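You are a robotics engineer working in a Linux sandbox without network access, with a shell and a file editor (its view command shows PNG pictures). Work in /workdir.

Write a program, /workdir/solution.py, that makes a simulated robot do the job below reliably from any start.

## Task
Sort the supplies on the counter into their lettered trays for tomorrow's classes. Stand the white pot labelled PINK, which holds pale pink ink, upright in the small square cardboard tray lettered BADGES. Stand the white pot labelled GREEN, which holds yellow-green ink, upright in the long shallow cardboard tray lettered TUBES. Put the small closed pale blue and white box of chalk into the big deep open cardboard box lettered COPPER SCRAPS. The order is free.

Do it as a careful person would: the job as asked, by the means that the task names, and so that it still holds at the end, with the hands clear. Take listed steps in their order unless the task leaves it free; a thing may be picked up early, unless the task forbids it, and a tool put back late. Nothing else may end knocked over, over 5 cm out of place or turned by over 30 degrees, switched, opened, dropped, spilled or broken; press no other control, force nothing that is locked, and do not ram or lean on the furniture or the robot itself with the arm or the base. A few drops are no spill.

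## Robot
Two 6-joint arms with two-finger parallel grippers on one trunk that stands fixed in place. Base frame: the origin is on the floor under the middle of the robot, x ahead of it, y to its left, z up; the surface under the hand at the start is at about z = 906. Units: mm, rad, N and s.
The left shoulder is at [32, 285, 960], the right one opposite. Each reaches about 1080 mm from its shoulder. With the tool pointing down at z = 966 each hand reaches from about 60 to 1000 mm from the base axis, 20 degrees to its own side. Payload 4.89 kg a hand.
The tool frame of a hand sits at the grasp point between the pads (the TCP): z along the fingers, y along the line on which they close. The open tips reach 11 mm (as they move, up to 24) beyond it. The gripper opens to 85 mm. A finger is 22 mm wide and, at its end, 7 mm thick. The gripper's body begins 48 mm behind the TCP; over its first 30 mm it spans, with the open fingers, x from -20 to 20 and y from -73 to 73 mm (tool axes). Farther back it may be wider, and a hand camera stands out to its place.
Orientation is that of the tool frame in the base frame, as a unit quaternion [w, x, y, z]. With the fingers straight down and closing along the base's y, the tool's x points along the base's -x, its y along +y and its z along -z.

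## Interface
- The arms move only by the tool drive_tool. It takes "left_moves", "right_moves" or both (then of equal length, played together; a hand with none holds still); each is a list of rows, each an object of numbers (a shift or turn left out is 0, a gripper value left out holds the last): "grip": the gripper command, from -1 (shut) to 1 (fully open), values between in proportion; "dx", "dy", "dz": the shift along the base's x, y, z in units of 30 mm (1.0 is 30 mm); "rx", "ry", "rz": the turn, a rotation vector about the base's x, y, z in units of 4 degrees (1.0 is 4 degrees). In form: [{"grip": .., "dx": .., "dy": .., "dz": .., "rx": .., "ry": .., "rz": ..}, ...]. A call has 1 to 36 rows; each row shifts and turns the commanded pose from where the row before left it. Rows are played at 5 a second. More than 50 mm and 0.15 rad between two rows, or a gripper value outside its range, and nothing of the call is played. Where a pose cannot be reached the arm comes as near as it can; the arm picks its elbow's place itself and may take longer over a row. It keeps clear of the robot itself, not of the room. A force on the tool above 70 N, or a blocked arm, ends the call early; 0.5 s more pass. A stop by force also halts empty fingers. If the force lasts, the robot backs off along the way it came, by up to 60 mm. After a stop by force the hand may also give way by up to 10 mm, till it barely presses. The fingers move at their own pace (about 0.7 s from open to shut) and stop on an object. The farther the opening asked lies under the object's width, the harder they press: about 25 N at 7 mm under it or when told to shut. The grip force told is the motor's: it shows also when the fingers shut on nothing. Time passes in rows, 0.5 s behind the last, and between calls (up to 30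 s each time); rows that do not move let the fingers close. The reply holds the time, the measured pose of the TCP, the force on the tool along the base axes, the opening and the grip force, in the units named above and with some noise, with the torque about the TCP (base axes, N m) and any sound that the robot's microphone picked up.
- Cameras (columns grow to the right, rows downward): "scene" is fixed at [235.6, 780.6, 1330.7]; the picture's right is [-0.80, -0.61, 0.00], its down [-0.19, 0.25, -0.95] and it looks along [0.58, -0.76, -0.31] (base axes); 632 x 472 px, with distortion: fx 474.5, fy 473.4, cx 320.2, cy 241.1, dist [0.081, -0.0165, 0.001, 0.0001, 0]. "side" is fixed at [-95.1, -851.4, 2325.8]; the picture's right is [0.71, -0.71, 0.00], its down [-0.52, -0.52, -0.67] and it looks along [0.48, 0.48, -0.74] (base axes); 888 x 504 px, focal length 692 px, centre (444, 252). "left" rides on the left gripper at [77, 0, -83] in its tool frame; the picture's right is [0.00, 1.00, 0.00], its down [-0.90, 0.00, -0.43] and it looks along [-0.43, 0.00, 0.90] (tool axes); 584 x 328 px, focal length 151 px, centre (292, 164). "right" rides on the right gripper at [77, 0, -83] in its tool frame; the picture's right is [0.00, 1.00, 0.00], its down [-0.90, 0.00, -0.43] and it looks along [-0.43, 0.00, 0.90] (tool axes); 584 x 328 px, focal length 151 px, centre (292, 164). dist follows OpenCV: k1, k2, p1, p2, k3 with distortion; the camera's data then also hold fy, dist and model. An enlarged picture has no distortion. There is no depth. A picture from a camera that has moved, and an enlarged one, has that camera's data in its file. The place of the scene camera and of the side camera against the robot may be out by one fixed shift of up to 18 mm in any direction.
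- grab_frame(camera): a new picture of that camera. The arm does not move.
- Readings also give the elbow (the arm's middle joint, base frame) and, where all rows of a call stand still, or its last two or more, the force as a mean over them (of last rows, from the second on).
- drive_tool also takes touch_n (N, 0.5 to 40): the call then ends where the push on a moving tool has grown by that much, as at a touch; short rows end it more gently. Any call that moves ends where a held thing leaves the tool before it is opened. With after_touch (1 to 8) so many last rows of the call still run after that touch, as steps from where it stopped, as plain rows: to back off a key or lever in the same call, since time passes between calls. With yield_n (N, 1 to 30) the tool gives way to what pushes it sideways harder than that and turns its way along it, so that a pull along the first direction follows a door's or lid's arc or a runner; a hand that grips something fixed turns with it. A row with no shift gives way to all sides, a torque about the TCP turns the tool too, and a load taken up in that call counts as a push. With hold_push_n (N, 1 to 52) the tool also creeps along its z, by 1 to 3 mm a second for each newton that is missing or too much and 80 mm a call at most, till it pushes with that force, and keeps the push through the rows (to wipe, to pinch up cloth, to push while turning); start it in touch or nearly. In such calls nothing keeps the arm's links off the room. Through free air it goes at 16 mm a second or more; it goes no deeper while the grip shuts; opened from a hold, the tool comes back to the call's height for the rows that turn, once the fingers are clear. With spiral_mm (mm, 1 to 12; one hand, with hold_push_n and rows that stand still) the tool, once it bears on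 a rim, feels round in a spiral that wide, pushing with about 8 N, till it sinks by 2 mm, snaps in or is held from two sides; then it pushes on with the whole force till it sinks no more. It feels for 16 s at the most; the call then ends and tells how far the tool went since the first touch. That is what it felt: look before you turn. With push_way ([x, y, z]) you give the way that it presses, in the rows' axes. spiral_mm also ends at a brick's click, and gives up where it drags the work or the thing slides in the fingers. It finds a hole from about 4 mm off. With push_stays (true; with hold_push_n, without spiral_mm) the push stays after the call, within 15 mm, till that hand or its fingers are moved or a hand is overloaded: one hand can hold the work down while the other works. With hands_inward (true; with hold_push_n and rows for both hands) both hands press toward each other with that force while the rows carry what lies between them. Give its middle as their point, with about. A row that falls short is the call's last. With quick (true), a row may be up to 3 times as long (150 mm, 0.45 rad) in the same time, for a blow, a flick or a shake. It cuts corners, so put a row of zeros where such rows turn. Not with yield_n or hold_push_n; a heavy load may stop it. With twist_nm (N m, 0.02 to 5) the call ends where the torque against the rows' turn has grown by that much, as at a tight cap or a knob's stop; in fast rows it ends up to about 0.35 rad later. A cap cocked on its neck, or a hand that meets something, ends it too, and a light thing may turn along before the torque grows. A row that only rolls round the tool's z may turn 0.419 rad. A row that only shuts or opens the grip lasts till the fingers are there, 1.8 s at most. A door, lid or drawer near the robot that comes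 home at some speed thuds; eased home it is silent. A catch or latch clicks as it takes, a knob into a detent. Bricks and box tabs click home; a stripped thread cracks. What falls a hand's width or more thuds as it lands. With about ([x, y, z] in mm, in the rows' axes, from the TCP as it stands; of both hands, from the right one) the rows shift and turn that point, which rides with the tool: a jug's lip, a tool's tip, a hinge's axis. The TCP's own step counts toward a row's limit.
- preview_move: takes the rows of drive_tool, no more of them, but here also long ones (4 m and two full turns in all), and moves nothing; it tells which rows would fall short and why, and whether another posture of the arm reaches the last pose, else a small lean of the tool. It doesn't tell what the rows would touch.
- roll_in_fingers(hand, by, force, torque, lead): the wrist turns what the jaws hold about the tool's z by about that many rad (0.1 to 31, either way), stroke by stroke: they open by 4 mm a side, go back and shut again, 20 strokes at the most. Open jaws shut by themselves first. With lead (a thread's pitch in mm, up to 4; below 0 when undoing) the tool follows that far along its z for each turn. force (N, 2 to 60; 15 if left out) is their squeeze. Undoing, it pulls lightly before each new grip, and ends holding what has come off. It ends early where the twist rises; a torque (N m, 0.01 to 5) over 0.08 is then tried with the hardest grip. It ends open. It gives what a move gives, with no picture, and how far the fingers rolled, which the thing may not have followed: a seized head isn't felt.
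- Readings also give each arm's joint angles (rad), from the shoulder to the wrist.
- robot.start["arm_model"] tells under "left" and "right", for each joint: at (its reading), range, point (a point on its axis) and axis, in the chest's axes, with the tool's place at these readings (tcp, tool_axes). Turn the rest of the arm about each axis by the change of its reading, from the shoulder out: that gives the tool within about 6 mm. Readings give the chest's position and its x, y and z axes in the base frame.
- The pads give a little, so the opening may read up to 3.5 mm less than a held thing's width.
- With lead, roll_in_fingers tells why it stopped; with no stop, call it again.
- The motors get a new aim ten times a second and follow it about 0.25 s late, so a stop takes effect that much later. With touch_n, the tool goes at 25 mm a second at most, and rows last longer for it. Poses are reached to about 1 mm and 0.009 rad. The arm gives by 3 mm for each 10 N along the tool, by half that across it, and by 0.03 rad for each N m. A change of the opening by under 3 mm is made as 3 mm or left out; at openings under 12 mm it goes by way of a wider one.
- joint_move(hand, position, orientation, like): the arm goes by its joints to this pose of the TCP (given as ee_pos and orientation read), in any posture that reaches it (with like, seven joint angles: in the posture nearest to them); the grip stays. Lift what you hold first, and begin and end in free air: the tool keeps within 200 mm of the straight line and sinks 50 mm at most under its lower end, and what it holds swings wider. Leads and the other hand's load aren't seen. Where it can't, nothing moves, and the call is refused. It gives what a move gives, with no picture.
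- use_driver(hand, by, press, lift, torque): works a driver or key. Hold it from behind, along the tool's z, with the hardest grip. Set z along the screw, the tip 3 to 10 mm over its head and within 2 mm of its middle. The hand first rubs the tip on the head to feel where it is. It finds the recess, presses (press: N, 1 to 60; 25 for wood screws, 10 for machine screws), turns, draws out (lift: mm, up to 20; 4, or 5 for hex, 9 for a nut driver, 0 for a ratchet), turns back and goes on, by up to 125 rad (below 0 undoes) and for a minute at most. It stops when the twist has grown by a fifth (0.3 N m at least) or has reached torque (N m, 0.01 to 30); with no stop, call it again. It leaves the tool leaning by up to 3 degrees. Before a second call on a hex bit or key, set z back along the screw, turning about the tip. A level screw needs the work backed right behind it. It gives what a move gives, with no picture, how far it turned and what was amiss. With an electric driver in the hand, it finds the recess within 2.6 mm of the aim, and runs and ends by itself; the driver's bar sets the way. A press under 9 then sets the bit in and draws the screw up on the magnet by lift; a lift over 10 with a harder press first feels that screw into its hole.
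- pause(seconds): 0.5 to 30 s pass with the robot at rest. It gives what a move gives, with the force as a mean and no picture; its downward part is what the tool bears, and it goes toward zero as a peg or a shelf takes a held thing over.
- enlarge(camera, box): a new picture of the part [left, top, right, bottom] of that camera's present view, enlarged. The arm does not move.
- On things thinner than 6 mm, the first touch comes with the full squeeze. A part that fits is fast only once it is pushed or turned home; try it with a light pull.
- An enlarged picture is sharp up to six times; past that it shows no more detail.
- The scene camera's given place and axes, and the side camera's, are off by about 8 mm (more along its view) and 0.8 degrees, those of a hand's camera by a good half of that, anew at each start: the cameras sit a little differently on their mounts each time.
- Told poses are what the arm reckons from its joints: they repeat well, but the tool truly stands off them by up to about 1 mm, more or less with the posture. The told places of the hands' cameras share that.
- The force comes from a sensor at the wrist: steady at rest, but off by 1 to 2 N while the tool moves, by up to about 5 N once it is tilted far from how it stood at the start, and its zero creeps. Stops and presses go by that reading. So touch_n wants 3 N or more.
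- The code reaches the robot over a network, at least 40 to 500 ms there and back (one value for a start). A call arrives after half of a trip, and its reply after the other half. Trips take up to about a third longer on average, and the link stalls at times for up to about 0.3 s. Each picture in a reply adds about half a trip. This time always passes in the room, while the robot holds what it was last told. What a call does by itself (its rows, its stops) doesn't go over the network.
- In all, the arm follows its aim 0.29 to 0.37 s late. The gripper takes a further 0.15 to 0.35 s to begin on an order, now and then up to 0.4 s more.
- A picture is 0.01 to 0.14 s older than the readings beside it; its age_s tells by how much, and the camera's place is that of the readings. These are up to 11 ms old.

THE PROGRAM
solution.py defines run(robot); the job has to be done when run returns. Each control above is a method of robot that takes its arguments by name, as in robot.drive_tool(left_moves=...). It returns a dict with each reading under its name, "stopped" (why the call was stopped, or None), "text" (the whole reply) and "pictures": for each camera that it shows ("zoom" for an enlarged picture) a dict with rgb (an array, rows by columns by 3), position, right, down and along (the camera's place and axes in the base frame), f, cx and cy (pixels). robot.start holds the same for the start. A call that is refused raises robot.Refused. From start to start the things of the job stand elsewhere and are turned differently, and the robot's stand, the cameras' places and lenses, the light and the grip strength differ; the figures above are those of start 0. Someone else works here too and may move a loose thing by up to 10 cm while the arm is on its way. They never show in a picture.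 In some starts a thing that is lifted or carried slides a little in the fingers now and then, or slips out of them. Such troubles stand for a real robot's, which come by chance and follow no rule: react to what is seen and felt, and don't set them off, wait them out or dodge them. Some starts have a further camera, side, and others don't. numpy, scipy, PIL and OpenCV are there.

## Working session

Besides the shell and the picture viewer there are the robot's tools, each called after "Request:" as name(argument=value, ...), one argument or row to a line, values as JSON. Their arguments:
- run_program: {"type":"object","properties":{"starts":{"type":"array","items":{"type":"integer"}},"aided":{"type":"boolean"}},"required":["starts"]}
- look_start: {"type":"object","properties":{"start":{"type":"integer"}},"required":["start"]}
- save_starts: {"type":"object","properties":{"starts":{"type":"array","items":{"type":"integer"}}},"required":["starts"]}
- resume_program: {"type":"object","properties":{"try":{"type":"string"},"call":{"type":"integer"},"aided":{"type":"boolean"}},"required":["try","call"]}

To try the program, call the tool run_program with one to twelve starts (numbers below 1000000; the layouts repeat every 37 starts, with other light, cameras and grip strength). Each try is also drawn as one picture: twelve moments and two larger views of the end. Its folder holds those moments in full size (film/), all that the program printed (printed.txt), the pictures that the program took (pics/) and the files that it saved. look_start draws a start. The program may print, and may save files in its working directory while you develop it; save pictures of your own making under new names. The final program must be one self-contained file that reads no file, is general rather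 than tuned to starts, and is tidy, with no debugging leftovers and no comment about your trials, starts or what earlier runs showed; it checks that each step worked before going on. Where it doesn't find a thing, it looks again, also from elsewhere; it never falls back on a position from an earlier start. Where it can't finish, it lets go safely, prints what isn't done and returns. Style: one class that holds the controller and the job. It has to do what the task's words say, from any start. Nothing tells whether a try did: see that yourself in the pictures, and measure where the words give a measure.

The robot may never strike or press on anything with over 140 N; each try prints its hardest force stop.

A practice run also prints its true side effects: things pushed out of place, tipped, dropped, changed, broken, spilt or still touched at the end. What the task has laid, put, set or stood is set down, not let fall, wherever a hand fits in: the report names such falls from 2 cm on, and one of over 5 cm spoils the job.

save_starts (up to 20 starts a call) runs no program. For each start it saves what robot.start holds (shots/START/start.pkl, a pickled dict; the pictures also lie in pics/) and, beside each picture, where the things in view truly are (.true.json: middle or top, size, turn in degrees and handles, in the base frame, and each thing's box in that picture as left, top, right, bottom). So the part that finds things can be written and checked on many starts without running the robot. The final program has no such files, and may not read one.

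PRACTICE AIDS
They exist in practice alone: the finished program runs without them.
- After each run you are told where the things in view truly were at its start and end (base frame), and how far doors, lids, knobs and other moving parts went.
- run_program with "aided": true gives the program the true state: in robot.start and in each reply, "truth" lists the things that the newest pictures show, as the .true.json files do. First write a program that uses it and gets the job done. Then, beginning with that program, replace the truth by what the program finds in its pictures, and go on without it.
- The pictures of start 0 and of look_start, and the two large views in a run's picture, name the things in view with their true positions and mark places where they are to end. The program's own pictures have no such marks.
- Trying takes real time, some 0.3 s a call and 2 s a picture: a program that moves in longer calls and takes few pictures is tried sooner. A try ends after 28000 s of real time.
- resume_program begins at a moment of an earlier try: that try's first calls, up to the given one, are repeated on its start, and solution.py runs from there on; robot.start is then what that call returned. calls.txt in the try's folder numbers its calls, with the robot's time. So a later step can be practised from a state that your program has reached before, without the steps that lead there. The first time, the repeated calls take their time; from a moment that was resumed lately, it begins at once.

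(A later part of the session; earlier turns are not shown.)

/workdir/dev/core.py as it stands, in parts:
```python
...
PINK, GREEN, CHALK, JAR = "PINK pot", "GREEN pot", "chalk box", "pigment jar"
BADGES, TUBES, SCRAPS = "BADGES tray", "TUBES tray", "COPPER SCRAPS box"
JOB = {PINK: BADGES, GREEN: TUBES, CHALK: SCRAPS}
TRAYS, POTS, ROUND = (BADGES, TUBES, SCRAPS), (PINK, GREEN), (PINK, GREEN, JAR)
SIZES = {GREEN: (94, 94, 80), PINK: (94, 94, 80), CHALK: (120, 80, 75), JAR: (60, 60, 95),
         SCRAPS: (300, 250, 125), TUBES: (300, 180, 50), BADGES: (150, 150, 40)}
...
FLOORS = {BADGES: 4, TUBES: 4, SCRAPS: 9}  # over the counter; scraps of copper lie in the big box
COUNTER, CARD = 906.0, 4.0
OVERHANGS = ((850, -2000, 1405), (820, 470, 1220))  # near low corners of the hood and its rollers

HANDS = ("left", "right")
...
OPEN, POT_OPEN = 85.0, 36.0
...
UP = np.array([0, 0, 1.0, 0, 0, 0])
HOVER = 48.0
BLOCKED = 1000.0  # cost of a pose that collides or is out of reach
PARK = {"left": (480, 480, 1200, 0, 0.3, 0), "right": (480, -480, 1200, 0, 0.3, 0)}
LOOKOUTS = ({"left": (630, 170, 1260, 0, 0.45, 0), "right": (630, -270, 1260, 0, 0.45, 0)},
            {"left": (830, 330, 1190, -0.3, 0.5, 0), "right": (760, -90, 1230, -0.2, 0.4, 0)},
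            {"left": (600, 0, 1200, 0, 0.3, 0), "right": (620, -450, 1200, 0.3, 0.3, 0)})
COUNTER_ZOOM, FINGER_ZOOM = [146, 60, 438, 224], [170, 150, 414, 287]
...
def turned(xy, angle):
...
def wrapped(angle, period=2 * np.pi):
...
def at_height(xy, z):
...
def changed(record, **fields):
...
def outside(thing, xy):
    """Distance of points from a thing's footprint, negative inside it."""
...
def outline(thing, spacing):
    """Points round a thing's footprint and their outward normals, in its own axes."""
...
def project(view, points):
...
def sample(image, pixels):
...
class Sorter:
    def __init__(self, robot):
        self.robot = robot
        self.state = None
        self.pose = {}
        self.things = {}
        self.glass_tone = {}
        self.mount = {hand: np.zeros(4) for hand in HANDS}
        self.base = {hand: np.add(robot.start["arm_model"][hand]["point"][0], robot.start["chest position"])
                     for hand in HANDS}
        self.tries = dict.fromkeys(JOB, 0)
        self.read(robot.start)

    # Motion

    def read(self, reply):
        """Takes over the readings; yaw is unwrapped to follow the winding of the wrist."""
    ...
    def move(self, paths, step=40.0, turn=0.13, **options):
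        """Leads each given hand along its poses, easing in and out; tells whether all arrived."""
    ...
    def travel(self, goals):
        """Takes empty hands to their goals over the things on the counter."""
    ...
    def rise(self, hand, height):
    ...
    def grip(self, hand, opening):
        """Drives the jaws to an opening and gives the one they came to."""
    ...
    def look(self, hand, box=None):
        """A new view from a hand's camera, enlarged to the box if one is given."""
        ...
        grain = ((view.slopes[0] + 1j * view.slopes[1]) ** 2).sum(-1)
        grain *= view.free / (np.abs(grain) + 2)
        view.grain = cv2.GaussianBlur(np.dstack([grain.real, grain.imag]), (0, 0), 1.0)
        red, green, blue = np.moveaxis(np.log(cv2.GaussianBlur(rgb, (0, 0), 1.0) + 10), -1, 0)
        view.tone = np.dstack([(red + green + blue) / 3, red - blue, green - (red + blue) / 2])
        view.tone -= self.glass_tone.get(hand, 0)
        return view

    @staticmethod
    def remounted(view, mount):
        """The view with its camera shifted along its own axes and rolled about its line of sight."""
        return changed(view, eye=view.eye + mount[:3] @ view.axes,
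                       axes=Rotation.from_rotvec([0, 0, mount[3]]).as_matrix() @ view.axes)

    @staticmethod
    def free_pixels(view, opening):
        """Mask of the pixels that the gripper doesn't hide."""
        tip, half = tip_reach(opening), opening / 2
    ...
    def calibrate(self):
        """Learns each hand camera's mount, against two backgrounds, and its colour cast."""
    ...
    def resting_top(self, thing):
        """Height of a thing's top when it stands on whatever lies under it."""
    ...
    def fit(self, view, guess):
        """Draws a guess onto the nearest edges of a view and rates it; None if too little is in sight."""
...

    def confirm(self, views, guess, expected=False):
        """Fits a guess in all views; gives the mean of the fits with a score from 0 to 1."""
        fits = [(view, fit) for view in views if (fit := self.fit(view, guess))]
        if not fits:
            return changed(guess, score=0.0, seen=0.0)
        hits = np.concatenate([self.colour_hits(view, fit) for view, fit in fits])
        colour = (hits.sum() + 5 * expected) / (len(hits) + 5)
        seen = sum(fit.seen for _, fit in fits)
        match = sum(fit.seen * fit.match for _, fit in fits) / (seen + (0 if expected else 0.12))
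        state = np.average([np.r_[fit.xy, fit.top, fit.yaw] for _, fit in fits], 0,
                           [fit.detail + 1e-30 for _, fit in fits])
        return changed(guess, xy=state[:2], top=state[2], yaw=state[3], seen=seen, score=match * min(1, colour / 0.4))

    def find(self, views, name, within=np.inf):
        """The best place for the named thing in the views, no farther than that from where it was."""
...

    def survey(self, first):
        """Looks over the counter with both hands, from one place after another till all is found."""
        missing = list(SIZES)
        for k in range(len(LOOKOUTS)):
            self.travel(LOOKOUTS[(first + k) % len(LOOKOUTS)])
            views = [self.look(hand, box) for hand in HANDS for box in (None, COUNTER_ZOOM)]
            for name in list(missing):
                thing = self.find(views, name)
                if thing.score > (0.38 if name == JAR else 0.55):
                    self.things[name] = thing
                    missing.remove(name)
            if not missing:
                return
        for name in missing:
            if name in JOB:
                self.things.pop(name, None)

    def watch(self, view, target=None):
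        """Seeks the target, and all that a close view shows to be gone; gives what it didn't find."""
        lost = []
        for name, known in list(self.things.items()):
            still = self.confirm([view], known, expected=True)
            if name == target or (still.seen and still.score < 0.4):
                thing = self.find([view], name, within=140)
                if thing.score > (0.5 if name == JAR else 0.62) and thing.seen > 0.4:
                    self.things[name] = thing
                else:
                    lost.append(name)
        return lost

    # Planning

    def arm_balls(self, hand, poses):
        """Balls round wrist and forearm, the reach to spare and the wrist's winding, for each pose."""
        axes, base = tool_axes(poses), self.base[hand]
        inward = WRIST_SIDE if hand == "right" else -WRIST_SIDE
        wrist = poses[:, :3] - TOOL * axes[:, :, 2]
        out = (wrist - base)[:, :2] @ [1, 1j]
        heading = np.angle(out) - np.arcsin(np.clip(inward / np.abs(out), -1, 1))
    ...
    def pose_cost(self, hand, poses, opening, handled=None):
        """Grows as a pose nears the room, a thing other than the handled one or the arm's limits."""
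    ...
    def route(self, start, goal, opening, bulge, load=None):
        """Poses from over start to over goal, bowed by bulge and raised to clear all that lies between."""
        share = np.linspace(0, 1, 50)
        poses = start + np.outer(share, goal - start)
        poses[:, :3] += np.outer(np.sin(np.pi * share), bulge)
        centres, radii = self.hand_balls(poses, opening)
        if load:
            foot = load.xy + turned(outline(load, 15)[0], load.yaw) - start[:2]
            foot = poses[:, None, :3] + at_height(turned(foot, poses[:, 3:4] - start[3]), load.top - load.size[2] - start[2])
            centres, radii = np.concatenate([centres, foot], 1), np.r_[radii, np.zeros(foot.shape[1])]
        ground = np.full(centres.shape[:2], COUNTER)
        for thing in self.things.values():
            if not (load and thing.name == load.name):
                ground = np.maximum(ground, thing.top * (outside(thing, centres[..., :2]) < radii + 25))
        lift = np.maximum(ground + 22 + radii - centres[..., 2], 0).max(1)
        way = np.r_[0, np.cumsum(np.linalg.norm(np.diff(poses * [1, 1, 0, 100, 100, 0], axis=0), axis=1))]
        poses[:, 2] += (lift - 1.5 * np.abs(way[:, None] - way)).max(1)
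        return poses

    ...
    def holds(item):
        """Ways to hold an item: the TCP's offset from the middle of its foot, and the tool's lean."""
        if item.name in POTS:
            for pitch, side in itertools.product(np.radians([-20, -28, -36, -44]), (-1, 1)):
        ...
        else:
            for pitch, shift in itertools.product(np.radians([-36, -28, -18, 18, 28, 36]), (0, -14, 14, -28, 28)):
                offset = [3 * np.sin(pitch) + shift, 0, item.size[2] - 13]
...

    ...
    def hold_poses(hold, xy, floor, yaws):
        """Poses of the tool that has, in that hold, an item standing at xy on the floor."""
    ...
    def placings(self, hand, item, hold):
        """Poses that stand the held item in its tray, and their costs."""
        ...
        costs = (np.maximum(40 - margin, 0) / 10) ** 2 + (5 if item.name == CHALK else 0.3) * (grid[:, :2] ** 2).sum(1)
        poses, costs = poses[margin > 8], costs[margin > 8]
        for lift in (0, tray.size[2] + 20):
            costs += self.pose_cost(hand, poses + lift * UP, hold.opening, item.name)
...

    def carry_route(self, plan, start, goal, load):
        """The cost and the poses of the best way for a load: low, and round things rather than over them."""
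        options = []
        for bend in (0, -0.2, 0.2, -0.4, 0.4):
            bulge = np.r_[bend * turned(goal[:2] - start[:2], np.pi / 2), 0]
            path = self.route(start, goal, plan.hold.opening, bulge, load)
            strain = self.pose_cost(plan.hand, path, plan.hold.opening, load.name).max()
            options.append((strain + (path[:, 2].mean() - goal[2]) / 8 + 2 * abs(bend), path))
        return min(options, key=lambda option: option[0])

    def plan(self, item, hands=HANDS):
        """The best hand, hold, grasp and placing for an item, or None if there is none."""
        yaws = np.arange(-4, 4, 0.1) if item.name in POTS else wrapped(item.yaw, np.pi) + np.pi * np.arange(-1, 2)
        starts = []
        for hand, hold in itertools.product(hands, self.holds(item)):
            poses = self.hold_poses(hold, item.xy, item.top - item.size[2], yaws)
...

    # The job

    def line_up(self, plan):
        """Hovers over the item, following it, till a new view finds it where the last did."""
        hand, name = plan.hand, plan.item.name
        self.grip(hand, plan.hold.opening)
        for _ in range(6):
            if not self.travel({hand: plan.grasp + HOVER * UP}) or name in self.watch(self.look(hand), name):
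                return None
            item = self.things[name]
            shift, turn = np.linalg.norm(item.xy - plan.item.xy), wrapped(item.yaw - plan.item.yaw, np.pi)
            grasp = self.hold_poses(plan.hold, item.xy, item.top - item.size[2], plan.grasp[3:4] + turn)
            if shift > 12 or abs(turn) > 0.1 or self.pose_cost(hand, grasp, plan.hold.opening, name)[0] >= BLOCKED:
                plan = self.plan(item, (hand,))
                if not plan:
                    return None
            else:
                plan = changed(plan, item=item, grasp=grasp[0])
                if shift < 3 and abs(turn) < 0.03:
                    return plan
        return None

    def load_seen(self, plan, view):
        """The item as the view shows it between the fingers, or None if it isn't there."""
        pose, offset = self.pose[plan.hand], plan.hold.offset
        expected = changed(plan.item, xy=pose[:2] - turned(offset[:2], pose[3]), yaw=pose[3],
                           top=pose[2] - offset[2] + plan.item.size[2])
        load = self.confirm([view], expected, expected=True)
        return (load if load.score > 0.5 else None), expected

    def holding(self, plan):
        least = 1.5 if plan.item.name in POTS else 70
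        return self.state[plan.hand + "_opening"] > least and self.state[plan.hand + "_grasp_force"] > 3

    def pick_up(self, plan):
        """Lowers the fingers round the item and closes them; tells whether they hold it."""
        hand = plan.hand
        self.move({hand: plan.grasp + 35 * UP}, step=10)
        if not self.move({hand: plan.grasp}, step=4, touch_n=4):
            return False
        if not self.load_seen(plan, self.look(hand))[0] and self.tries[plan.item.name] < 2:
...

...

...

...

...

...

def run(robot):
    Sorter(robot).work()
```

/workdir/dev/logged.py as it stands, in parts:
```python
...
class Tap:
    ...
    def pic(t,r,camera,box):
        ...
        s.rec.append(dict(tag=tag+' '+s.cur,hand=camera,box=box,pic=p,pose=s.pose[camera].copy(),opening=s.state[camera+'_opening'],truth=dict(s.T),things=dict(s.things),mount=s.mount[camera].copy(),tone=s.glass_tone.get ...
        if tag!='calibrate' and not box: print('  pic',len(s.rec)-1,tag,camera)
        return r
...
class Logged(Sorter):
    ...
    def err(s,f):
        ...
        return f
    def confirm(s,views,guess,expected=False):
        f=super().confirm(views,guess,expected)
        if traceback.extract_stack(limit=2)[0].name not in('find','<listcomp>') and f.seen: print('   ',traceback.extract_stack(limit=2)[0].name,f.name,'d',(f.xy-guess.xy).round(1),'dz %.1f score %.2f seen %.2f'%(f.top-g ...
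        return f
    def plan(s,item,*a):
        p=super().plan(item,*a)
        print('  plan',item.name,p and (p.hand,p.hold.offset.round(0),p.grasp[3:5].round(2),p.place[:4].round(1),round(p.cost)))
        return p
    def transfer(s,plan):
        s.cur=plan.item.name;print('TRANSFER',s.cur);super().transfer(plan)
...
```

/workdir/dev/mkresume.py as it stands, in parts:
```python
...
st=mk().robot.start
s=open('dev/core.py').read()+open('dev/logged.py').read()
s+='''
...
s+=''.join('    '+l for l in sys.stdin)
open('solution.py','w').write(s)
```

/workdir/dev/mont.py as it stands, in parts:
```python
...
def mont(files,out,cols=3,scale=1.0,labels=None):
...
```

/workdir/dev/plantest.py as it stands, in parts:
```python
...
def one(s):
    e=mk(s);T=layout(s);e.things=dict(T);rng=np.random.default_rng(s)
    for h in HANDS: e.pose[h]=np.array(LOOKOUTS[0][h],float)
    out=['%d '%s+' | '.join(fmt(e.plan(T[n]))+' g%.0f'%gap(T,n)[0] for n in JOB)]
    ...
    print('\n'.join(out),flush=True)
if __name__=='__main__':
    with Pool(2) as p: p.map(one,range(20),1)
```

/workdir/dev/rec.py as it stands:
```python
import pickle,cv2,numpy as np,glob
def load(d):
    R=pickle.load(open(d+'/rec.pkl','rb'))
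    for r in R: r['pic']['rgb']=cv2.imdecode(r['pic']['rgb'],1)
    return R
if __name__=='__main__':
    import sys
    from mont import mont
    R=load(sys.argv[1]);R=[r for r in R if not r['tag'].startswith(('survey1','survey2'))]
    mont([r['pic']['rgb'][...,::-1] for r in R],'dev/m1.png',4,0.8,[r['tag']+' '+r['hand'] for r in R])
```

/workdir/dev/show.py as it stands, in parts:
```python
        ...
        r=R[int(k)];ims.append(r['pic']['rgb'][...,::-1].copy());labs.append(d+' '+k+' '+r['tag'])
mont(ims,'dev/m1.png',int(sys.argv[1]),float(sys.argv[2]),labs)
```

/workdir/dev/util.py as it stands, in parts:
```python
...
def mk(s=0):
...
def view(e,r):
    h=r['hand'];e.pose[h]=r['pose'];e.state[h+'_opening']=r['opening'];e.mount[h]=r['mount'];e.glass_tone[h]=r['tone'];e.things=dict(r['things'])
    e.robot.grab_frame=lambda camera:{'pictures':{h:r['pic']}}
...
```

```bash
cd /workdir && python3 - <<'EOF'
import glob,re,collections
J={'PINK pot':'BADGES tray','GREEN pot':'TUBES tray','chalk box':'COPPER SCRAPS box'}
S=collections.defaultdict(list)
for f in glob.glob('runs/006_*/log.txt'):
    for l in open(f):
        if l.startswith('TRANSFER'): cur=l[9:].strip()
        m=re.match(r'  pic \d+ (\w+)',l)
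        if m: tag=m[1]
        m=re.match(r'    watch (.*) d \[.*score (\S+) seen (\S+)',l)
        if m and tag=='deliver' and m[1]==J[cur]: S[m[1]].append(float(m[2]))
        elif m and float(m[2])<.45: S['low '+tag+' '+m[1]].append(float(m[2]))
        m=re.match(r'    find 4 (.*?) \[.*score (\S+) seen (\S+)',l)
        if m: S['survey '+m[1]].append(float(m[2]))
for k in sorted(S): print(k,len(S[k]),sorted(S[k])[:10])
EOF
```

```text
BADGES tray 10 [0.77, 0.8, 0.81, 0.85, 0.86, 0.87, 0.95, 0.95, 0.99, 1.0]
COPPER SCRAPS box 9 [0.0, 0.43, 0.53, 0.54, 0.7, 0.75, 0.77, 0.86, 0.93]
TUBES tray 10 [0.82, 0.84, 0.86, 0.87, 0.87, 0.88, 0.89, 0.94, 0.96, 0.97]
low deliver BADGES tray 1 [0.3]
low deliver chalk box 1 [0.12]
low line_up COPPER SCRAPS box 1 [0.35]
low line_up GREEN pot 1 [0.08]
low line_up PINK pot 1 [0.03]
low line_up pigment jar 1 [0.44]
survey BADGES tray 42 [0.57, 0.61, 0.61, 0.62, 0.62, 0.64, 0.64, 0.65, 0.66, 0.67]
survey COPPER SCRAPS box 42 [0.68, 0.7, 0.7, 0.72, 0.73, 0.73, 0.73, 0.73, 0.73, 0.74]
survey GREEN pot 42 [0.72, 0.72, 0.73, 0.73, 0.74, 0.74, 0.74, 0.75, 0.75, 0.75]
survey PINK pot 42 [0.64, 0.68, 0.68, 0.68, 0.7, 0.71, 0.71, 0.72, 0.72, 0.73]
survey TUBES tray 42 [0.63, 0.64, 0.65, 0.65, 0.65, 0.67, 0.67, 0.67, 0.68, 0.68]
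survey chalk box 42 [0.64, 0.77, 0.77, 0.77, 0.78, 0.79, 0.8, 0.8, 0.82, 0.82]
survey pigment jar 44 [0.09, 0.24, 0.37, 0.5, 0.5, 0.5, 0.51, 0.51, 0.52, 0.52]
```

```bash
cd /workdir && cat > dev/sagtest.py <<'EOF'
from util import *
def measure(e,v,taken):
    fits=[]
    for sag in (0,10,20,30):
        f=changed(taken,top=taken.top-sag)
        for _ in range(int(sys.argv[1])): f=e.confirm([v],f,True)
        fits.append(f)
    return max(fits,key=lambda f:f.score-(taken.top-f.top)/500)
def one(d):
    R=load(d);e=mk();out=[]
    for k,r in enumerate(R):
        tag,_,n=r['tag'].partition(' ')
        if tag in('pick_up','deliver') and r['truth'][n].tilt<10:
            v=view(e,r);t=r['truth'][n];t=changed(t,top=t.z+t.size[2]/2+.3)
            for sag in(0,6,14,24):
                f=measure(e,v,changed(t,top=t.top+sag,xy=t.xy+[sag/4,0]));out.append((n[:3]+('under' if r['pose'][4]>0 else ''),sag,t.top-f.top,f.score))
    return out
if __name__=='__main__':
    with Pool(2) as p: O=sum(p.map(one,sorted(glob.glob('runs/00[56]_*'))),[])
    for key in sorted({o[:2] for o in O}):
        a=np.array([o[2:] for o in O if o[:2]==key]);print(key,len(a),'err pct',np.percentile(a[:,0],[0,10,50,90,100]).round(1),'score',np.percentile(a[:,1],[0,50]))
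EOF
python3 dev/sagtest.py 1;python3 dev/sagtest.py 2
```

```text
('GRE', 0) 26 err pct [-0.5 -0.2  0.7  5.3 30.4] score [0.79 0.91]
('GRE', 6) 26 err pct [-4.9 -3.1  3.   4.2  5.2] score [0.74 0.9 ]
('GRE', 14) 26 err pct [-3.2 -2.9 -0.8  5.5  6.4] score [0.74 0.89]
('GRE', 24) 26 err pct [-3.2 -3.  -0.9  5.5  6.4] score [0.72 0.9 ]
('PIN', 0) 26 err pct [-1.  -0.4  0.1  0.7  1.4] score [0.82 0.92]
('PIN', 6) 26 err pct [-6.2 -4.5 -1.6  3.3  3.5] score [0.8  0.91]
('PIN', 14) 26 err pct [-4.3 -3.2 -1.6  4.8  5.3] score [0.81 0.92]
('PIN', 24) 26 err pct [-3.8 -3.2 -1.5  2.4  5.3] score [0.82 0.91]
('cha', 0) 21 err pct [0.3 0.4 0.9 2.1 2.2] score [0.96 0.99]
('cha', 6) 21 err pct [1.9 2.1 2.7 3.8 4. ] score [0.94 0.99]
('cha', 14) 21 err pct [-1.5 -1.4  3.4  4.6  4.9] score [0.88 0.95]
('cha', 24) 21 err pct [-1.8 -1.4  3.   4.6  4.9] score [0.87 0.96]
('chaunder', 0) 6 err pct [-1.2 -1.1 -0.4  1.2  1.8] score [0.55 0.87]
('chaunder', 6) 6 err pct [-1.4 -1.2 -0.2  1.3  1.9] score [0.54 0.91]
('chaunder', 14) 6 err pct [-1.4 -1.2 -0.2  1.6  2.4] score [0.54 0.9 ]
('chaunder', 24) 6 err pct [-1.3 -1.2 -0.2  1.6  2.5] score [0.53 0.89]
('GRE', 0) 26 err pct [-0.8 -0.4  1.4  2.4 30.6] score [0.79 0.9 ]
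('GRE', 6) 26 err pct [-4.2 -3.4  0.4  4.4  5.9] score [0.74 0.91]
('GRE', 14) 26 err pct [-2.9 -2.1 -0.3  4.6  6.7] score [0.79 0.89]
('GRE', 24) 26 err pct [-2.9 -2.4 -0.3  4.5  6.6] score [0.79 0.9 ]
('PIN', 0) 26 err pct [-1.5 -0.7  0.2  1.1  1.9] score [0.79 0.92]
('PIN', 6) 26 err pct [-6.3 -4.  -1.2  2.8  4.1] score [0.82 0.92]
('PIN', 14) 26 err pct [-4.4 -2.7 -0.7  3.8  5. ] score [0.81 0.93]
('PIN', 24) 26 err pct [-3.8 -2.5 -0.6  4.6  4.9] score [0.82 0.92]
('cha', 0) 21 err pct [0.5 0.6 1.3 3.  3.2] score [0.96 0.99]
('cha', 6) 21 err pct [0.2 1.3 2.1 3.7 4. ] score [0.96 0.99]
('cha', 14) 21 err pct [-0.5 -0.2  0.7  4.   4.5] score [0.96 0.99]
('cha', 24) 21 err pct [-0.6 -0.2  0.7  4.   4.5] score [0.96 0.99]
('chaunder', 0) 6 err pct [-1.3 -1.1 -0.3  1.3  1.9] score [0.56 0.92]
('chaunder', 6) 6 err pct [-1.3 -1.2 -0.4  1.3  1.9] score [0.56 0.9 ]
('chaunder', 14) 6 err pct [-1.3 -1.1 -0.4  1.3  2. ] score [0.56 0.9 ]
('chaunder', 24) 6 err pct [-1.3 -1.1 -0.4  1.3  2. ] score [0.57 0.89]
```

```bash
cd /workdir && cp dev/core.py dev/old/core_v2.py && python3 - <<'EOF'
s=open('dev/core.py').read()
def cut(a,b,new):
    global s
    i=s.index(a);j=s.index(b,i);s=s[:i]+new+s[j:]
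def rep(a,b):
    global s
    assert s.count(a)==1,a
    s=s.replace(a,b)
rep("HOVER = 48.0\n","HOVER = 55.0\nOVER_COUNTER, OVER_THINGS = 22.0, 38.0  # clearances under a moving hand or load\n")
rep('''        self.things = {}
''','''        self.things = {}
        self.unseen = list(SIZES)
''')
cut('    def survey(self, first):','    # Planning','''    def survey(self, first):
        """Looks over the counter with both hands, from one place after another till all is found."""
        self.unseen = list(SIZES)
        for k, least in enumerate((0.55, 0.5, 0.45)):
            self.travel(LOOKOUTS[(first + k) % len(LOOKOUTS)])
            views = [self.look(hand, box) for hand in HANDS for box in (None, COUNTER_ZOOM)]
            for name in list(self.unseen):
                thing = self.find(views, name)
                if thing.score > least * (0.7 if name == JAR else 1):
                    self.things[name] = thing
                    self.unseen.remove(name)
            if not self.unseen:
                return

    def seek(self, view, name):
        """Finds a thing anew in one close view, near where it was; tells whether it did."""
        thing = self.find([view], name, within=140)
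        found = thing.score > (0.5 if name == JAR else 0.62) and thing.seen > 0.4
        if found:
            self.things[name] = thing
        return found

    def keep_track(self, view, name):
        """Seeks a thing if the view shows it gone from its place; tells whether its place is known."""
        still = self.confirm([view], self.things[name], expected=True)
        return not still.seen or still.score > 0.3 or self.seek(view, name)

''')
cut('        ground = np.full(centres.shape[:2], COUNTER)','    @staticmethod\n    def holds','''        ground = np.full(centres.shape[:2], COUNTER + OVER_COUNTER)
        for thing in self.things.values():
            if not (load and thing.name == load.name):
                ground = np.maximum(ground, (thing.top + OVER_THINGS) * (outside(thing, centres[..., :2]) < radii + 25))
        needed = poses[:, 2] + (ground + radii - centres[..., 2]).max(1)
        way = np.r_[0, np.cumsum(np.linalg.norm(np.diff(poses * [1, 1, 0, 100, 100, 0], axis=0), axis=1))]
        poses[:, 2] = np.maximum(poses[:, 2], (needed - 1.5 * np.abs(way[:, None] - way)).max(1))
        return poses

''')
cut('            for pitch, shift in itertools.product(','    @staticmethod\n    def hold_poses','''            for pitch, back in itertools.product(np.radians([-36, -28, -18, 18, 28, 36]), (0, -14, 14, 28)):
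                depth = 35 * np.cos(pitch) - 20 * abs(np.sin(pitch))  # keeps the knuckles off the box
                offset = [3 * np.sin(pitch) - back * np.sign(pitch), 0, item.size[2] - depth]
                yield SimpleNamespace(offset=np.array(offset), lean=(pitch, 0), opening=OPEN,
                                      cost=3 * pitch ** 2 + 2 * (pitch > 0) + (back / 9) ** 2)

''')
cut('    def carry_route(','    def plan(','''    def carry_route(self, plan, start, goal, load):
        """The cost and the poses of the best way for a load: over the counter and round other things."""
        others = [thing for thing in self.things.values() if thing.name not in (load.name, JOB[load.name])]
        options = []
        for bend in np.linspace(-0.4, 0.4, 9):
            bulge = np.r_[bend * turned(goal[:2] - start[:2], np.pi / 2), 0]
            path = self.route(start, goal, plan.hold.opening, bulge, load)
            middle = path[:, :2] + turned(load.xy - start[:2], path[:, 3] - start[3])
            risk = sum(np.maximum(55 - outside(thing, middle), 0).mean() / 2 for thing in others)
            risk += np.maximum(COUNTER_EDGE + 70 - middle[:, 0], 0).mean()
            strain = self.pose_cost(plan.hand, path, plan.hold.opening, load.name).max()
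            options.append((strain + risk + (path[:, 2].mean() - goal[2]) / 12 + 4 * abs(bend), path))
        return min(options, key=lambda option: option[0])

''')
rep('''        poses, costs = poses[margin > 8], costs[margin > 8]
''','''        fitting = margin >= min(8, margin.max())
        poses, costs = poses[fitting], costs[fitting]
''')
cut('    # The job','def run(robot)','''    # The job

    def line_up(self, plan):
        """Hovers over the item, following it, till a new view finds it where the last did."""
        hand, name = plan.hand, plan.item.name
        self.grip(hand, plan.hold.opening)
        for _ in range(6):
            if not self.travel({hand: plan.grasp + HOVER * UP}):
                return None
            view = self.look(hand)
            if not self.seek(view, name):
                return None
            for other in self.things.keys() - {name}:
                self.keep_track(view, other)
            item = self.things[name]
            shift = np.linalg.norm(item.xy - plan.item.xy)
            turn = 0 if name in POTS else wrapped(item.yaw - plan.item.yaw, np.pi)
            grasp = self.hold_poses(plan.hold, item.xy, item.top - item.size[2], plan.grasp[3:4] + turn)
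            blocked = self.pose_cost(hand, grasp, plan.hold.opening, name)[0] >= BLOCKED
            if blocked or shift > 12 or abs(turn) > 0.1 or item.size != plan.item.size:
                plan = self.plan(item, (hand,))
                if not plan:
                    return None
            else:
                plan = changed(plan, item=item, grasp=grasp[0])
                if shift < 3 and abs(turn) < 0.03:
                    return plan
        return None

    def look_at_load(self, plan):
        """Finds the item between the fingers and how far it has sagged; unseen, it counts as very low."""
        pose, offset, view = self.pose[plan.hand], plan.hold.offset, self.look(plan.hand)
        taken = changed(plan.item, xy=pose[:2] - turned(offset[:2], pose[3]), yaw=pose[3],
                        top=pose[2] - offset[2] + plan.item.size[2])
        fits = [self.confirm([view], changed(taken, top=taken.top - sag), expected=True) for sag in (0, 8, 16, 24)]
        load = max(fits, key=lambda fit: fit.score + fit.top / 150)
        if load.score < 0.45:
            load = changed(taken, top=taken.top - 35)
        self.things[load.name], self.sag = load, taken.top - load.top
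        return view

    def holding(self, plan):
        least = 1.5 if plan.item.name in POTS else 68
        return self.state[plan.hand + "_opening"] > least and self.state[plan.hand + "_grasp_force"] > 3

    def pick_up(self, plan):
        """Lowers the fingers round the item and closes them; tells whether they hold it."""
        hand, name = plan.hand, plan.item.name
        self.move({hand: plan.grasp + (HOVER - 8) * UP}, step=10)
        if not self.move({hand: plan.grasp}, step=4, touch_n=4) and self.pose[hand][2] > plan.grasp[2] + 4:
            return False
        self.look_at_load(plan)
        if self.sag > 12 and self.tries[name] < 3:
            return False
        if name in POTS:
            return self.grip(hand, 0) < 14 and self.holding(plan)
        for squeeze in (8, 14):
            self.grip(hand, plan.item.size[1] - squeeze)
            if self.state[hand + "_grasp_force"] > 18:
                break
        return self.holding(plan)

    def landing(self, plan):
        """The pose that stands the load on the counter right under it, or None if that spot is taken."""
        load, pose = self.things[plan.item.name], self.pose[plan.hand].copy()
        pose[2] = COUNTER + plan.hold.offset[2]
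        foot = load.xy + turned(outline(load, 15)[0], load.yaw)
        room = min(outside(thing, foot).min() for thing in self.things.values() if thing is not load)
        free = min(room, foot[:, 0].min() - COUNTER_EDGE) > 25
        return pose if free and self.pose_cost(plan.hand, pose[None], plan.hold.opening, load.name)[0] < 10 else None

    def carry(self, plan, goal):
        """Carries the load to over the goal in stages, looking at it after each; tells whether it got there.

        It stops once the load has left the fingers, or has slid far while its refuge is the nearer place.
        """
        hand, name, first_sag = plan.hand, plan.item.name, self.sag
        path = self.carry_route(plan, self.pose[hand], goal, self.things[name])[1]
        stages = np.array_split(path, 1 + int(np.linalg.norm(np.diff(path[:, :3], axis=0), axis=1).sum() / 100))
        if path[0, 2] > self.pose[hand][2] + 15:
            stages.insert(0, path[:1])
        for stage in stages:
            self.move({hand: stage + max(self.sag - first_sag, 0) * UP}, step=20, turn=0.1)
            if not self.holding(plan):
                return False
            stopped = self.state["stopped"]
            self.look_at_load(plan)
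            landing = self.landing(plan)
            if landing is not None:
                self.refuge = landing
            back, on = (np.linalg.norm((pose - self.pose[hand])[:2]) for pose in (self.refuge, goal))
            if stopped or (self.sag > 12 and back < on and self.tries[name] < 4):
                return False
        return on < 12

    def lower(self, plan, floor):
        """Lowers the load till it is felt to stand; tells whether that is on the floor, not on a wall."""
        hand = plan.hand
        goal = self.pose[hand] + (floor + plan.hold.offset[2] - self.pose[hand][2]) * UP
        for _ in range(4):
            height = self.pose[hand][2]
            if height > goal[2] + self.sag + 20:
                self.move({hand: goal + (self.sag + 12) * UP}, step=5, touch_n=4)
            else:
                self.move({hand: goal - 12 * UP}, step=2.5, touch_n=3)
            if not self.holding(plan) or not goal[2] + 4 < self.pose[hand][2] < height - 3:
                break
        return self.pose[hand][2] < goal[2] + self.sag + 22

    def deliver(self, plan):
        """Stands the held item in its tray; tells whether it did."""
        hand, name = plan.hand, plan.item.name
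        if not self.carry(plan, plan.place):
            return False
        for _ in range(3):
            if not self.keep_track(self.look_at_load(plan), JOB[name]) and self.tries[name] < 2:
                return False
            pose = self.pose[hand]
            offset = np.r_[turned(pose[:2] - self.things[name].xy, -pose[3]), plan.hold.offset[2]]
            places, costs = self.placings(hand, plan.item, changed(plan.hold, offset=offset))
            costs += (((places - pose) * [0.02, 0.02, 0, 2, 0, 0]) ** 2).sum(1)
            if costs.min() >= BLOCKED or not self.carry(plan, places[costs.argmin()]):
                return False
            if self.lower(plan, COUNTER + FLOORS[JOB[name]]):
                return True
            if not self.holding(plan):
                return False
            self.rise(hand, 25)
        return False

    def put_down(self, plan):
        """Stands the load on the last free spot of the counter that it passed."""
        if np.linalg.norm((self.refuge - self.pose[plan.hand])[:2]) > 5:
            self.carry(plan, self.refuge)
        if self.holding(plan):
            self.lower(plan, COUNTER)

    def transfer(self, plan):
        """One try at an item, which ends with the hand empty and above it."""
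        hand, name = plan.hand, plan.item.name
        self.travel({other: PARK[other] for other in HANDS if other != hand})
        plan = self.line_up(plan)
        if plan:
            self.refuge = plan.grasp
            if self.pick_up(plan) and not self.deliver(plan) and self.holding(plan):
                self.put_down(plan)
            self.grip(hand, plan.hold.opening)
            self.rise(hand, HOVER)
            self.things[name].top = self.resting_top(self.things[name])
        self.tries[name] += 1

    def in_place(self, name):
        item, tray = self.things.get(name), self.things.get(JOB[name])
        return bool(item and tray and outside(tray, item.xy) < -35)

    def sort(self):
        """Moves the easiest item that isn't in its tray, and looks again, till none is left."""
        self.calibrate()
        idle = 0
        while idle < len(LOOKOUTS):
            self.survey(idle)
            left = [name for name in JOB if not self.in_place(name) and self.tries[name] < MOST_TRIES]
            if not left:
                return
            plans = [plan for name in left
                     if name in self.things and JOB[name] in self.things and (plan := self.plan(self.things[name]))]
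            if plans:
                self.transfer(min(plans, key=lambda plan: plan.cost + 5 * self.tries[plan.item.name]))
            else:
                idle += 1

    def work(self):
        try:
            self.sort()
        except self.robot.Refused as refusal:
            print("The robot refused a call:", refusal)
        left = [name for name in JOB if name in self.unseen or not self.in_place(name)]
        for name in left:
            print(f"Not done: the {name} was not seen standing in the {JOB[name]}.")
        if not left:
            print("Done: both pots and the chalk box are in their trays.")


''')
rep('''        self.tries = dict.fromkeys(JOB, 0)
''','''        self.tries = dict.fromkeys(JOB, 0)
        self.sag = 0.0
        self.refuge = None
''')
rep("COUNTER, CARD = 906.0, 4.0\n","COUNTER, COUNTER_EDGE, CARD = 906.0, 560.0, 4.0\n")
rep("BLOCKED = 1000.0","MOST_TRIES = 7\nBLOCKED = 1000.0")
open('dev/core.py','w').write(s)
l=open('dev/logged.py').read()
i=l.index('    def confirm(');j=l.index('    def plan(')
l=l[:i]+'''    def confirm(s,views,guess,expected=False):
        f=super().confirm(views,guess,expected)
        if traceback.extract_stack(limit=2)[0].name=='keep_track' and f.seen and f.score<.5: print('    track',f.name,'score %.2f seen %.2f'%(f.score,f.seen),s.err(f))
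        return f
    def look_at_load(s,plan):
        v=super().look_at_load(plan);f=s.things[plan.item.name];t=s.T.get(f.name)
        print('    load',f.name,'sag %.1f'%s.sag,'true %.1f'%(f.top+s.sag-t.z-t.size[2]/2) if t else '','score %.2f'%f.score,s.err(f));return v
    def put_down(s,plan): print('PUT DOWN');super().put_down(plan)
'''+l[j:]
l=l.replace("if tag!='calibrate' and not box: print('  pic',len(s.rec)-1,tag,camera)","if tag!='calibrate' and not box: print('  pic',len(s.rec)-1,tag,camera,end='\\n'*(tag!='look_at_load'))")
open('dev/logged.py','w').write(l)
EOF
cat > dev/t1.py <<'EOF'
from util import *
from mont import mont
ims=[]
for d in ['005_start4','005_start7','006_start16','006_start39','006_start38','006_start40']:
    R=load('runs/'+d);e=mk();r=R[6];v=view(e,r)
    M=np.moveaxis(np.mgrid[450:1300:3,-700:700:3],0,-1).astype(float)
    im=sample(r['pic']['rgb'][...,::-1].copy(),project(v,at_height(M,COUNTER)))
    for x in (500,550,600,650): cv2.line(im,(0,(x-450)//3),(60,(x-450)//3),(0,0,255));cv2.putText(im,str(x),(62,(x-450)//3+4),0,.4,(0,0,255))
    ims.append(im)
mont(ims,'dev/m1.png',3,1,['']*6)
EOF
python3 dev/t1.py; time python3 dev/plantest.py 0 0
```

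```text
1 r -28 yaw -2.50>-2.35 c  8.3 g104 | r -20 yaw  2.50> 2.45 c  7.0 g63 | l -36 yaw -2.62>-2.65 c 16.2 g24
0 l -20 yaw  2.20> 2.45 c  8.2 g88 | r -20 yaw -2.80>-2.50 c  5.9 g149 | l -36 yaw -2.01>-2.65 c 16.4 g30
3 l -20 yaw -2.70>-2.35 c  8.8 g63 | r -20 yaw  2.60> 2.60 c  7.1 g80 | l -36 yaw -2.98>-2.65 c 14.2 g62
2 r -36 yaw -2.50>-2.35 c 13.1 g47 | r -20 yaw -2.80>-2.65 c  6.6 g106 | l  36 yaw -0.51> 0.50 c 29.6 g30
4 l -20 yaw -2.70>-2.35 c  8.1 g114 | r -36 yaw -2.80>-2.65 c  7.0 g200 | l -36 yaw -2.57>-2.65 c 14.2 g80
5 r -44 yaw -2.50>-2.35 c  9.0 g81 | r -44 yaw -2.70>-2.65 c  6.9 g81 | l -36 yaw  1.80> 2.75 c 13.5 g43
6 r -44 yaw  3.00> 2.90 c 10.8 g36 | r -20 yaw -2.60>-2.65 c  6.9 g49 | l -36 yaw -1.05>-2.65 c 18.1 g29
7 r -28 yaw  2.90> 3.05 c  8.7 g56 | r -28 yaw  2.70> 2.60 c  7.7 g49 | l -36 yaw -2.97>-2.65 c 12.6 g56
8 r -44 yaw -2.50>-2.50 c 20.0 g99 | r -20 yaw -2.90>-2.80 c  6.5 g79 | l -36 yaw -2.72>-2.65 c 14.0 g61
9 r -44 yaw -2.30>-2.05 c 10.1 g69 | r -36 yaw -2.50>-2.50 c  7.5 g70 | l -36 yaw -2.39>-2.65 c 15.8 g51
10 l -36 yaw  2.00> 2.15 c  8.0 g95 | r -20 yaw  2.50> 2.75 c  6.1 g95 | l -36 yaw  2.27> 2.75 c 23.1 g30
11 l -20 yaw -2.80>-2.65 c  7.9 g148 | r -28 yaw  2.60> 2.75 c  7.3 g118 | l -36 yaw -3.00>-2.65 c 16.1 g19
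12 l -28 yaw -2.80>-2.50 c  8.0 g100 | r -20 yaw  2.50> 2.60 c  6.5 g124 | l -36 yaw -2.60>-2.65 c 15.7 g58
14 r -28 yaw  2.70> 3.05 c  9.9 g51 | r -28 yaw -2.60>-2.65 c  6.9 g51 | l  36 yaw -0.16> 0.35 c 19.6 g64
13 l -44 yaw -2.90>-2.80 c 10.1 g75 | r -28 yaw -2.80>-2.65 c  6.5 g122 | l  36 yaw -0.65> 0.05 c 27.7 g74
15 l -28 yaw -3.10>-2.80 c  8.6 g62 | r -20 yaw -2.70>-2.50 c  7.7 g38 | l  36 yaw -0.47> 0.35 c 20.8 g53
16 r -44 yaw -2.30>-2.35 c  9.6 g77 | r -20 yaw -2.70>-2.50 c  7.5 g60 | l -36 yaw -2.88>-2.65 c 22.2 g15
17 l -20 yaw -2.70>-2.35 c  8.6 g74 | r -20 yaw -2.90>-2.80 c  6.2 g106 | l -36 yaw -2.76>-2.65 c 14.5 g57
18 l -20 yaw -2.50>-2.05 c  8.7 g106 | r -20 yaw  2.80> 2.60 c  5.7 g116 | l -28 yaw -0.37>-2.65 c 39.1 g30
19 l -36 yaw  2.20> 2.15 c 10.4 g90 | r -20 yaw -2.70>-2.65 c  7.6 g36 | l  36 yaw  0.00> 0.35 c 21.1 g53
real	0m23.705s
user	0m42.949s
sys	0m1.851s
```

View /workdir/dev/m1.png

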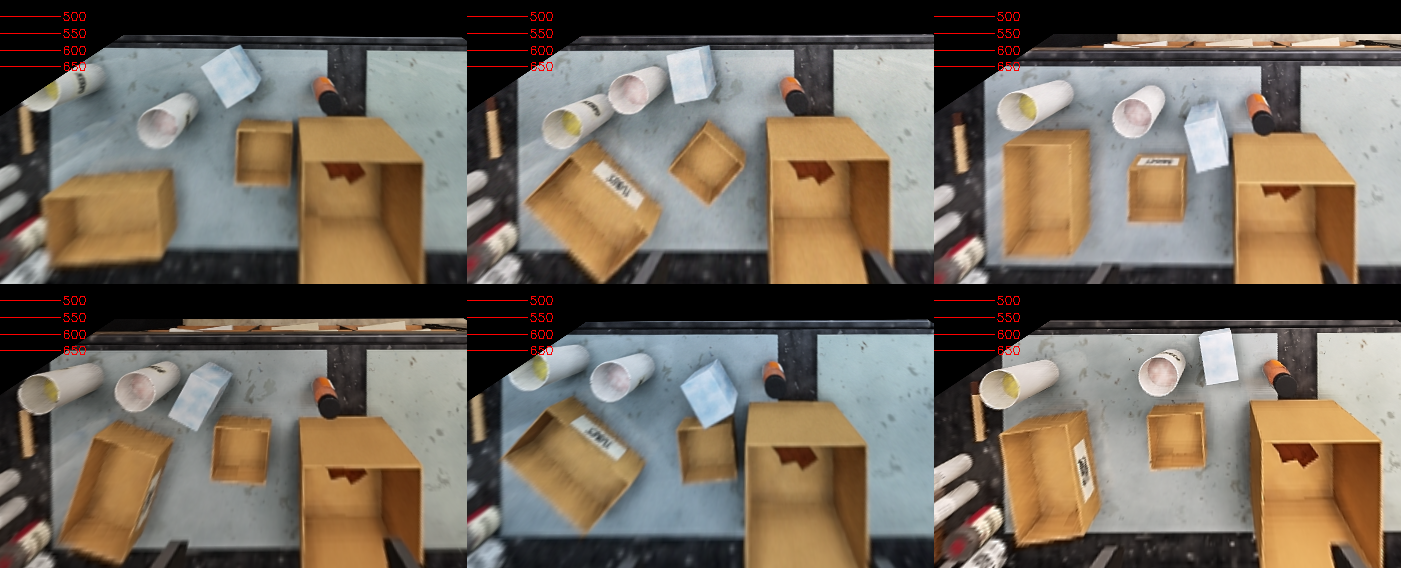

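```bash
cd /workdir && cat > dev/ed.py <<'EOF'
s=open('dev/core.py').read()
def cut(a,b,new):
    global s
    i=s.index(a);j=s.index(b,i);s=s[:i]+new+s[j:]
def rep(a,b):
    global s
    assert s.count(a)==1,(s.count(a),a)
    s=s.replace(a,b)
def save():
    open('dev/core.py','w').write(s);open('solution.py','w').write(s+open('dev/logged.py').read())
EOF
cd /workdir && python3 - <<'EOF'
import sys;sys.path.insert(0,'dev')
from ed import *
rep("COUNTER, COUNTER_EDGE, CARD = 906.0, 560.0, 4.0\n","COUNTER, CARD = 906.0, 4.0\n")
rep("np.maximum(COUNTER_EDGE + 70 - middle[:, 0], 0).mean()","np.maximum(self.front - 10 - middle[:, 0], 0).mean()")
rep("free = min(room, foot[:, 0].min() - COUNTER_EDGE) > 25","free = room > 25 and load.xy[0] > self.front")
rep('''        self.glass_tone = {}
''','''        self.front = np.inf  # the counter is known to begin no farther off than this
        self.glass_tone = {}
''')
rep('''                    self.unseen.remove(name)
''','''                    self.unseen.remove(name)
                    self.front = min(self.front, thing.xy[0])
''')
save()
EOF
sed -i 's/    for h in HANDS: e.pose\[h\]=np.array(LOOKOUTS\[0\]\[h\],float)/&\n    e.front=min(t.xy[0] for t in T.values())/' dev/plantest.py; sed -i "s/e.things=dict(r\['things'\])/&;e.front=min([t.xy[0] for t in e.things.values()],default=600)/" dev/util.py
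cat > dev/brief.sh <<'EOF'
#!/bin/bash
# usage: brief.sh rundir [item]
awk "/TRANSFER $2/{p=1} p" $1/log.txt | grep -v -E "find 4|survey|line_up|~ |  plan" | cut -c1-${3:-150}
EOF
chmod +x dev/brief.sh
```

```text
(no output)
```

Request:
run_program(
  starts=[39,17,19,18],
  aided=true,
)

```text
start 39: the program ran to its end; ended at 205 s after 110 calls; force stops 0; side effects: none; picture: runs/009_start39/film.png
truly, at the start (base frame, mm): mixing pot middle [724.0, -202.0, 946.0], turned -101.0 degrees; badge box top [924.0, 33.0, 910.0], turned 85.0 degrees; mixing pot middle [729.0, -432.0, 946.0], turned -60.0 degrees; tube box top [1029.0, -313.0, 910.0], turned 161.0 degrees; chalk box middle [753.0, -65.0, 943.0], turned 151.0 degrees; small cardboard box top [1000.0, 320.0, 910.0], turned 180.0 degrees; pigment jar middle [755.0, 261.0, 953.0], turned 180.0 degrees
truly, at the end (base frame, mm): mixing pot middle [924.0, 32.0, 950.0], turned -89.0 degrees; badge box top [924.0, 33.0, 910.0], turned 85.0 degrees; mixing pot middle [974.0, -296.0, 950.0], turned -50.0 degrees; tube box top [1029.0, -313.0, 910.0], turned 161.0 degrees; chalk box middle [1000.0, 318.0, 952.0], turned -143.0 degrees; pigment jar middle [755.0, 261.0, 953.0], turned 180.0 degrees
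{'PINK pot': 1, 'GREEN pot': 1, 'chalk box': 1} Done: both pots and the chalk box are in their trays.

start 17: the program ran to its end; ended at 317 s after 139 calls; force stops 0; side effects: none; picture: runs/009_start17/film.png
truly, at the start (base frame, mm): mixing pot middle [698.0, -40.0, 946.0], turned 101.0 degrees; badge box top [906.0, 69.0, 910.0], turned 96.0 degrees; mixing pot middle [682.0, -395.0, 946.0], turned 109.0 degrees; tube box top [912.0, -292.0, 910.0], turned -81.0 degrees; chalk box middle [655.0, 116.0, 943.0], turned 22.0 degrees; pigment jar middle [705.0, 261.0, 953.0], turned 180.0 degrees; tube box middle [912.0, -292.0, 931.0], turned -81.0 degrees
truly, at the end (base frame, mm): mixing pot middle [905.0, 83.0, 950.0], turned 127.0 degrees; badge box top [906.0, 69.0, 910.0], turned 96.0 degrees; mixing pot middle [915.0, -292.0, 950.0], turned 112.0 degrees; tube box top [912.0, -292.0, 910.0], turned -81.0 degrees; chalk box middle [954.0, 322.0, 952.0], turned 29.0 degrees; pigment jar middle [705.0, 261.0, 953.0], turned 180.0 degrees; tube box middle [912.0, -292.0, 931.0], turned -81.0 degrees
{'PINK pot': 3, 'GREEN pot': 1, 'chalk box': 1} Done: both pots and the chalk box are in their trays.

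start 19: the program ran to its end; ended at 251 s after 120 calls; force stops 0; side effects: none; picture: runs/009_start19/film.png
truly, at the start (base frame, mm): mixing pot middle [680.0, -81.0, 946.0], turned 31.0 degrees; badge box top [993.0, 66.0, 910.0], turned 163.0 degrees; mixing pot middle [774.0, -312.0, 946.0], turned 95.0 degrees; tube box top [958.0, -233.0, 910.0], turned -97.0 degrees; chalk box middle [793.0, 85.0, 943.0], turned 0.0 degrees; pigment jar middle [705.0, 261.0, 953.0], turned 180.0 degrees
truly, at the end (base frame, mm): mixing pot middle [993.0, 64.0, 950.0], turned 19.0 degrees; badge box top [993.0, 66.0, 910.0], turned 163.0 degrees; mixing pot middle [955.0, -235.0, 950.0], turned 93.0 degrees; tube box top [958.0, -233.0, 910.0], turned -97.0 degrees; chalk box middle [986.0, 319.0, 951.0], turned 21.0 degrees; small cardboard box top [950.0, 320.0, 910.0], turned 180.0 degrees; pigment jar middle [705.0, 261.0, 953.0], turned 180.0 degrees
{'PINK pot': 2, 'GREEN pot': 1, 'chalk box': 1} Done: both pots and the chalk box are in their trays.

start 18: the program ran to its end; ended at 209 s after 104 calls; force stops 0; side effects: none; picture: runs/009_start18/film.png
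truly, at the start (base frame, mm): mixing pot middle [674.0, -23.0, 946.0], turned -129.0 degrees; badge box top [881.0, 73.0, 910.0], turned -65.0 degrees; mixing pot middle [650.0, -232.0, 946.0], turned -108.0 degrees; tube box top [936.0, -293.0, 910.0], turned -103.0 degrees; chalk box middle [686.0, 211.0, 943.0], turned -21.0 degrees; pigment jar middle [705.0, 311.0, 953.0], turned 180.0 degrees
truly, at the end (base frame, mm): mixing pot middle [880.0, 70.0, 950.0], turned -139.0 degrees; badge box top [881.0, 73.0, 910.0], turned -65.0 degrees; mixing pot middle [937.0, -296.0, 950.0], turned -122.0 degrees; tube box top [936.0, -293.0, 910.0], turned -103.0 degrees; chalk box middle [956.0, 366.0, 952.0], turned -152.0 degrees; pigment jar middle [705.0, 311.0, 953.0], turned 180.0 degrees; badge box middle [881.0, 73.0, 926.0], turned -65.0 degrees
{'PINK pot': 1, 'GREEN pot': 1, 'chalk box': 1} Done: both pots and the chalk box are in their trays.
```

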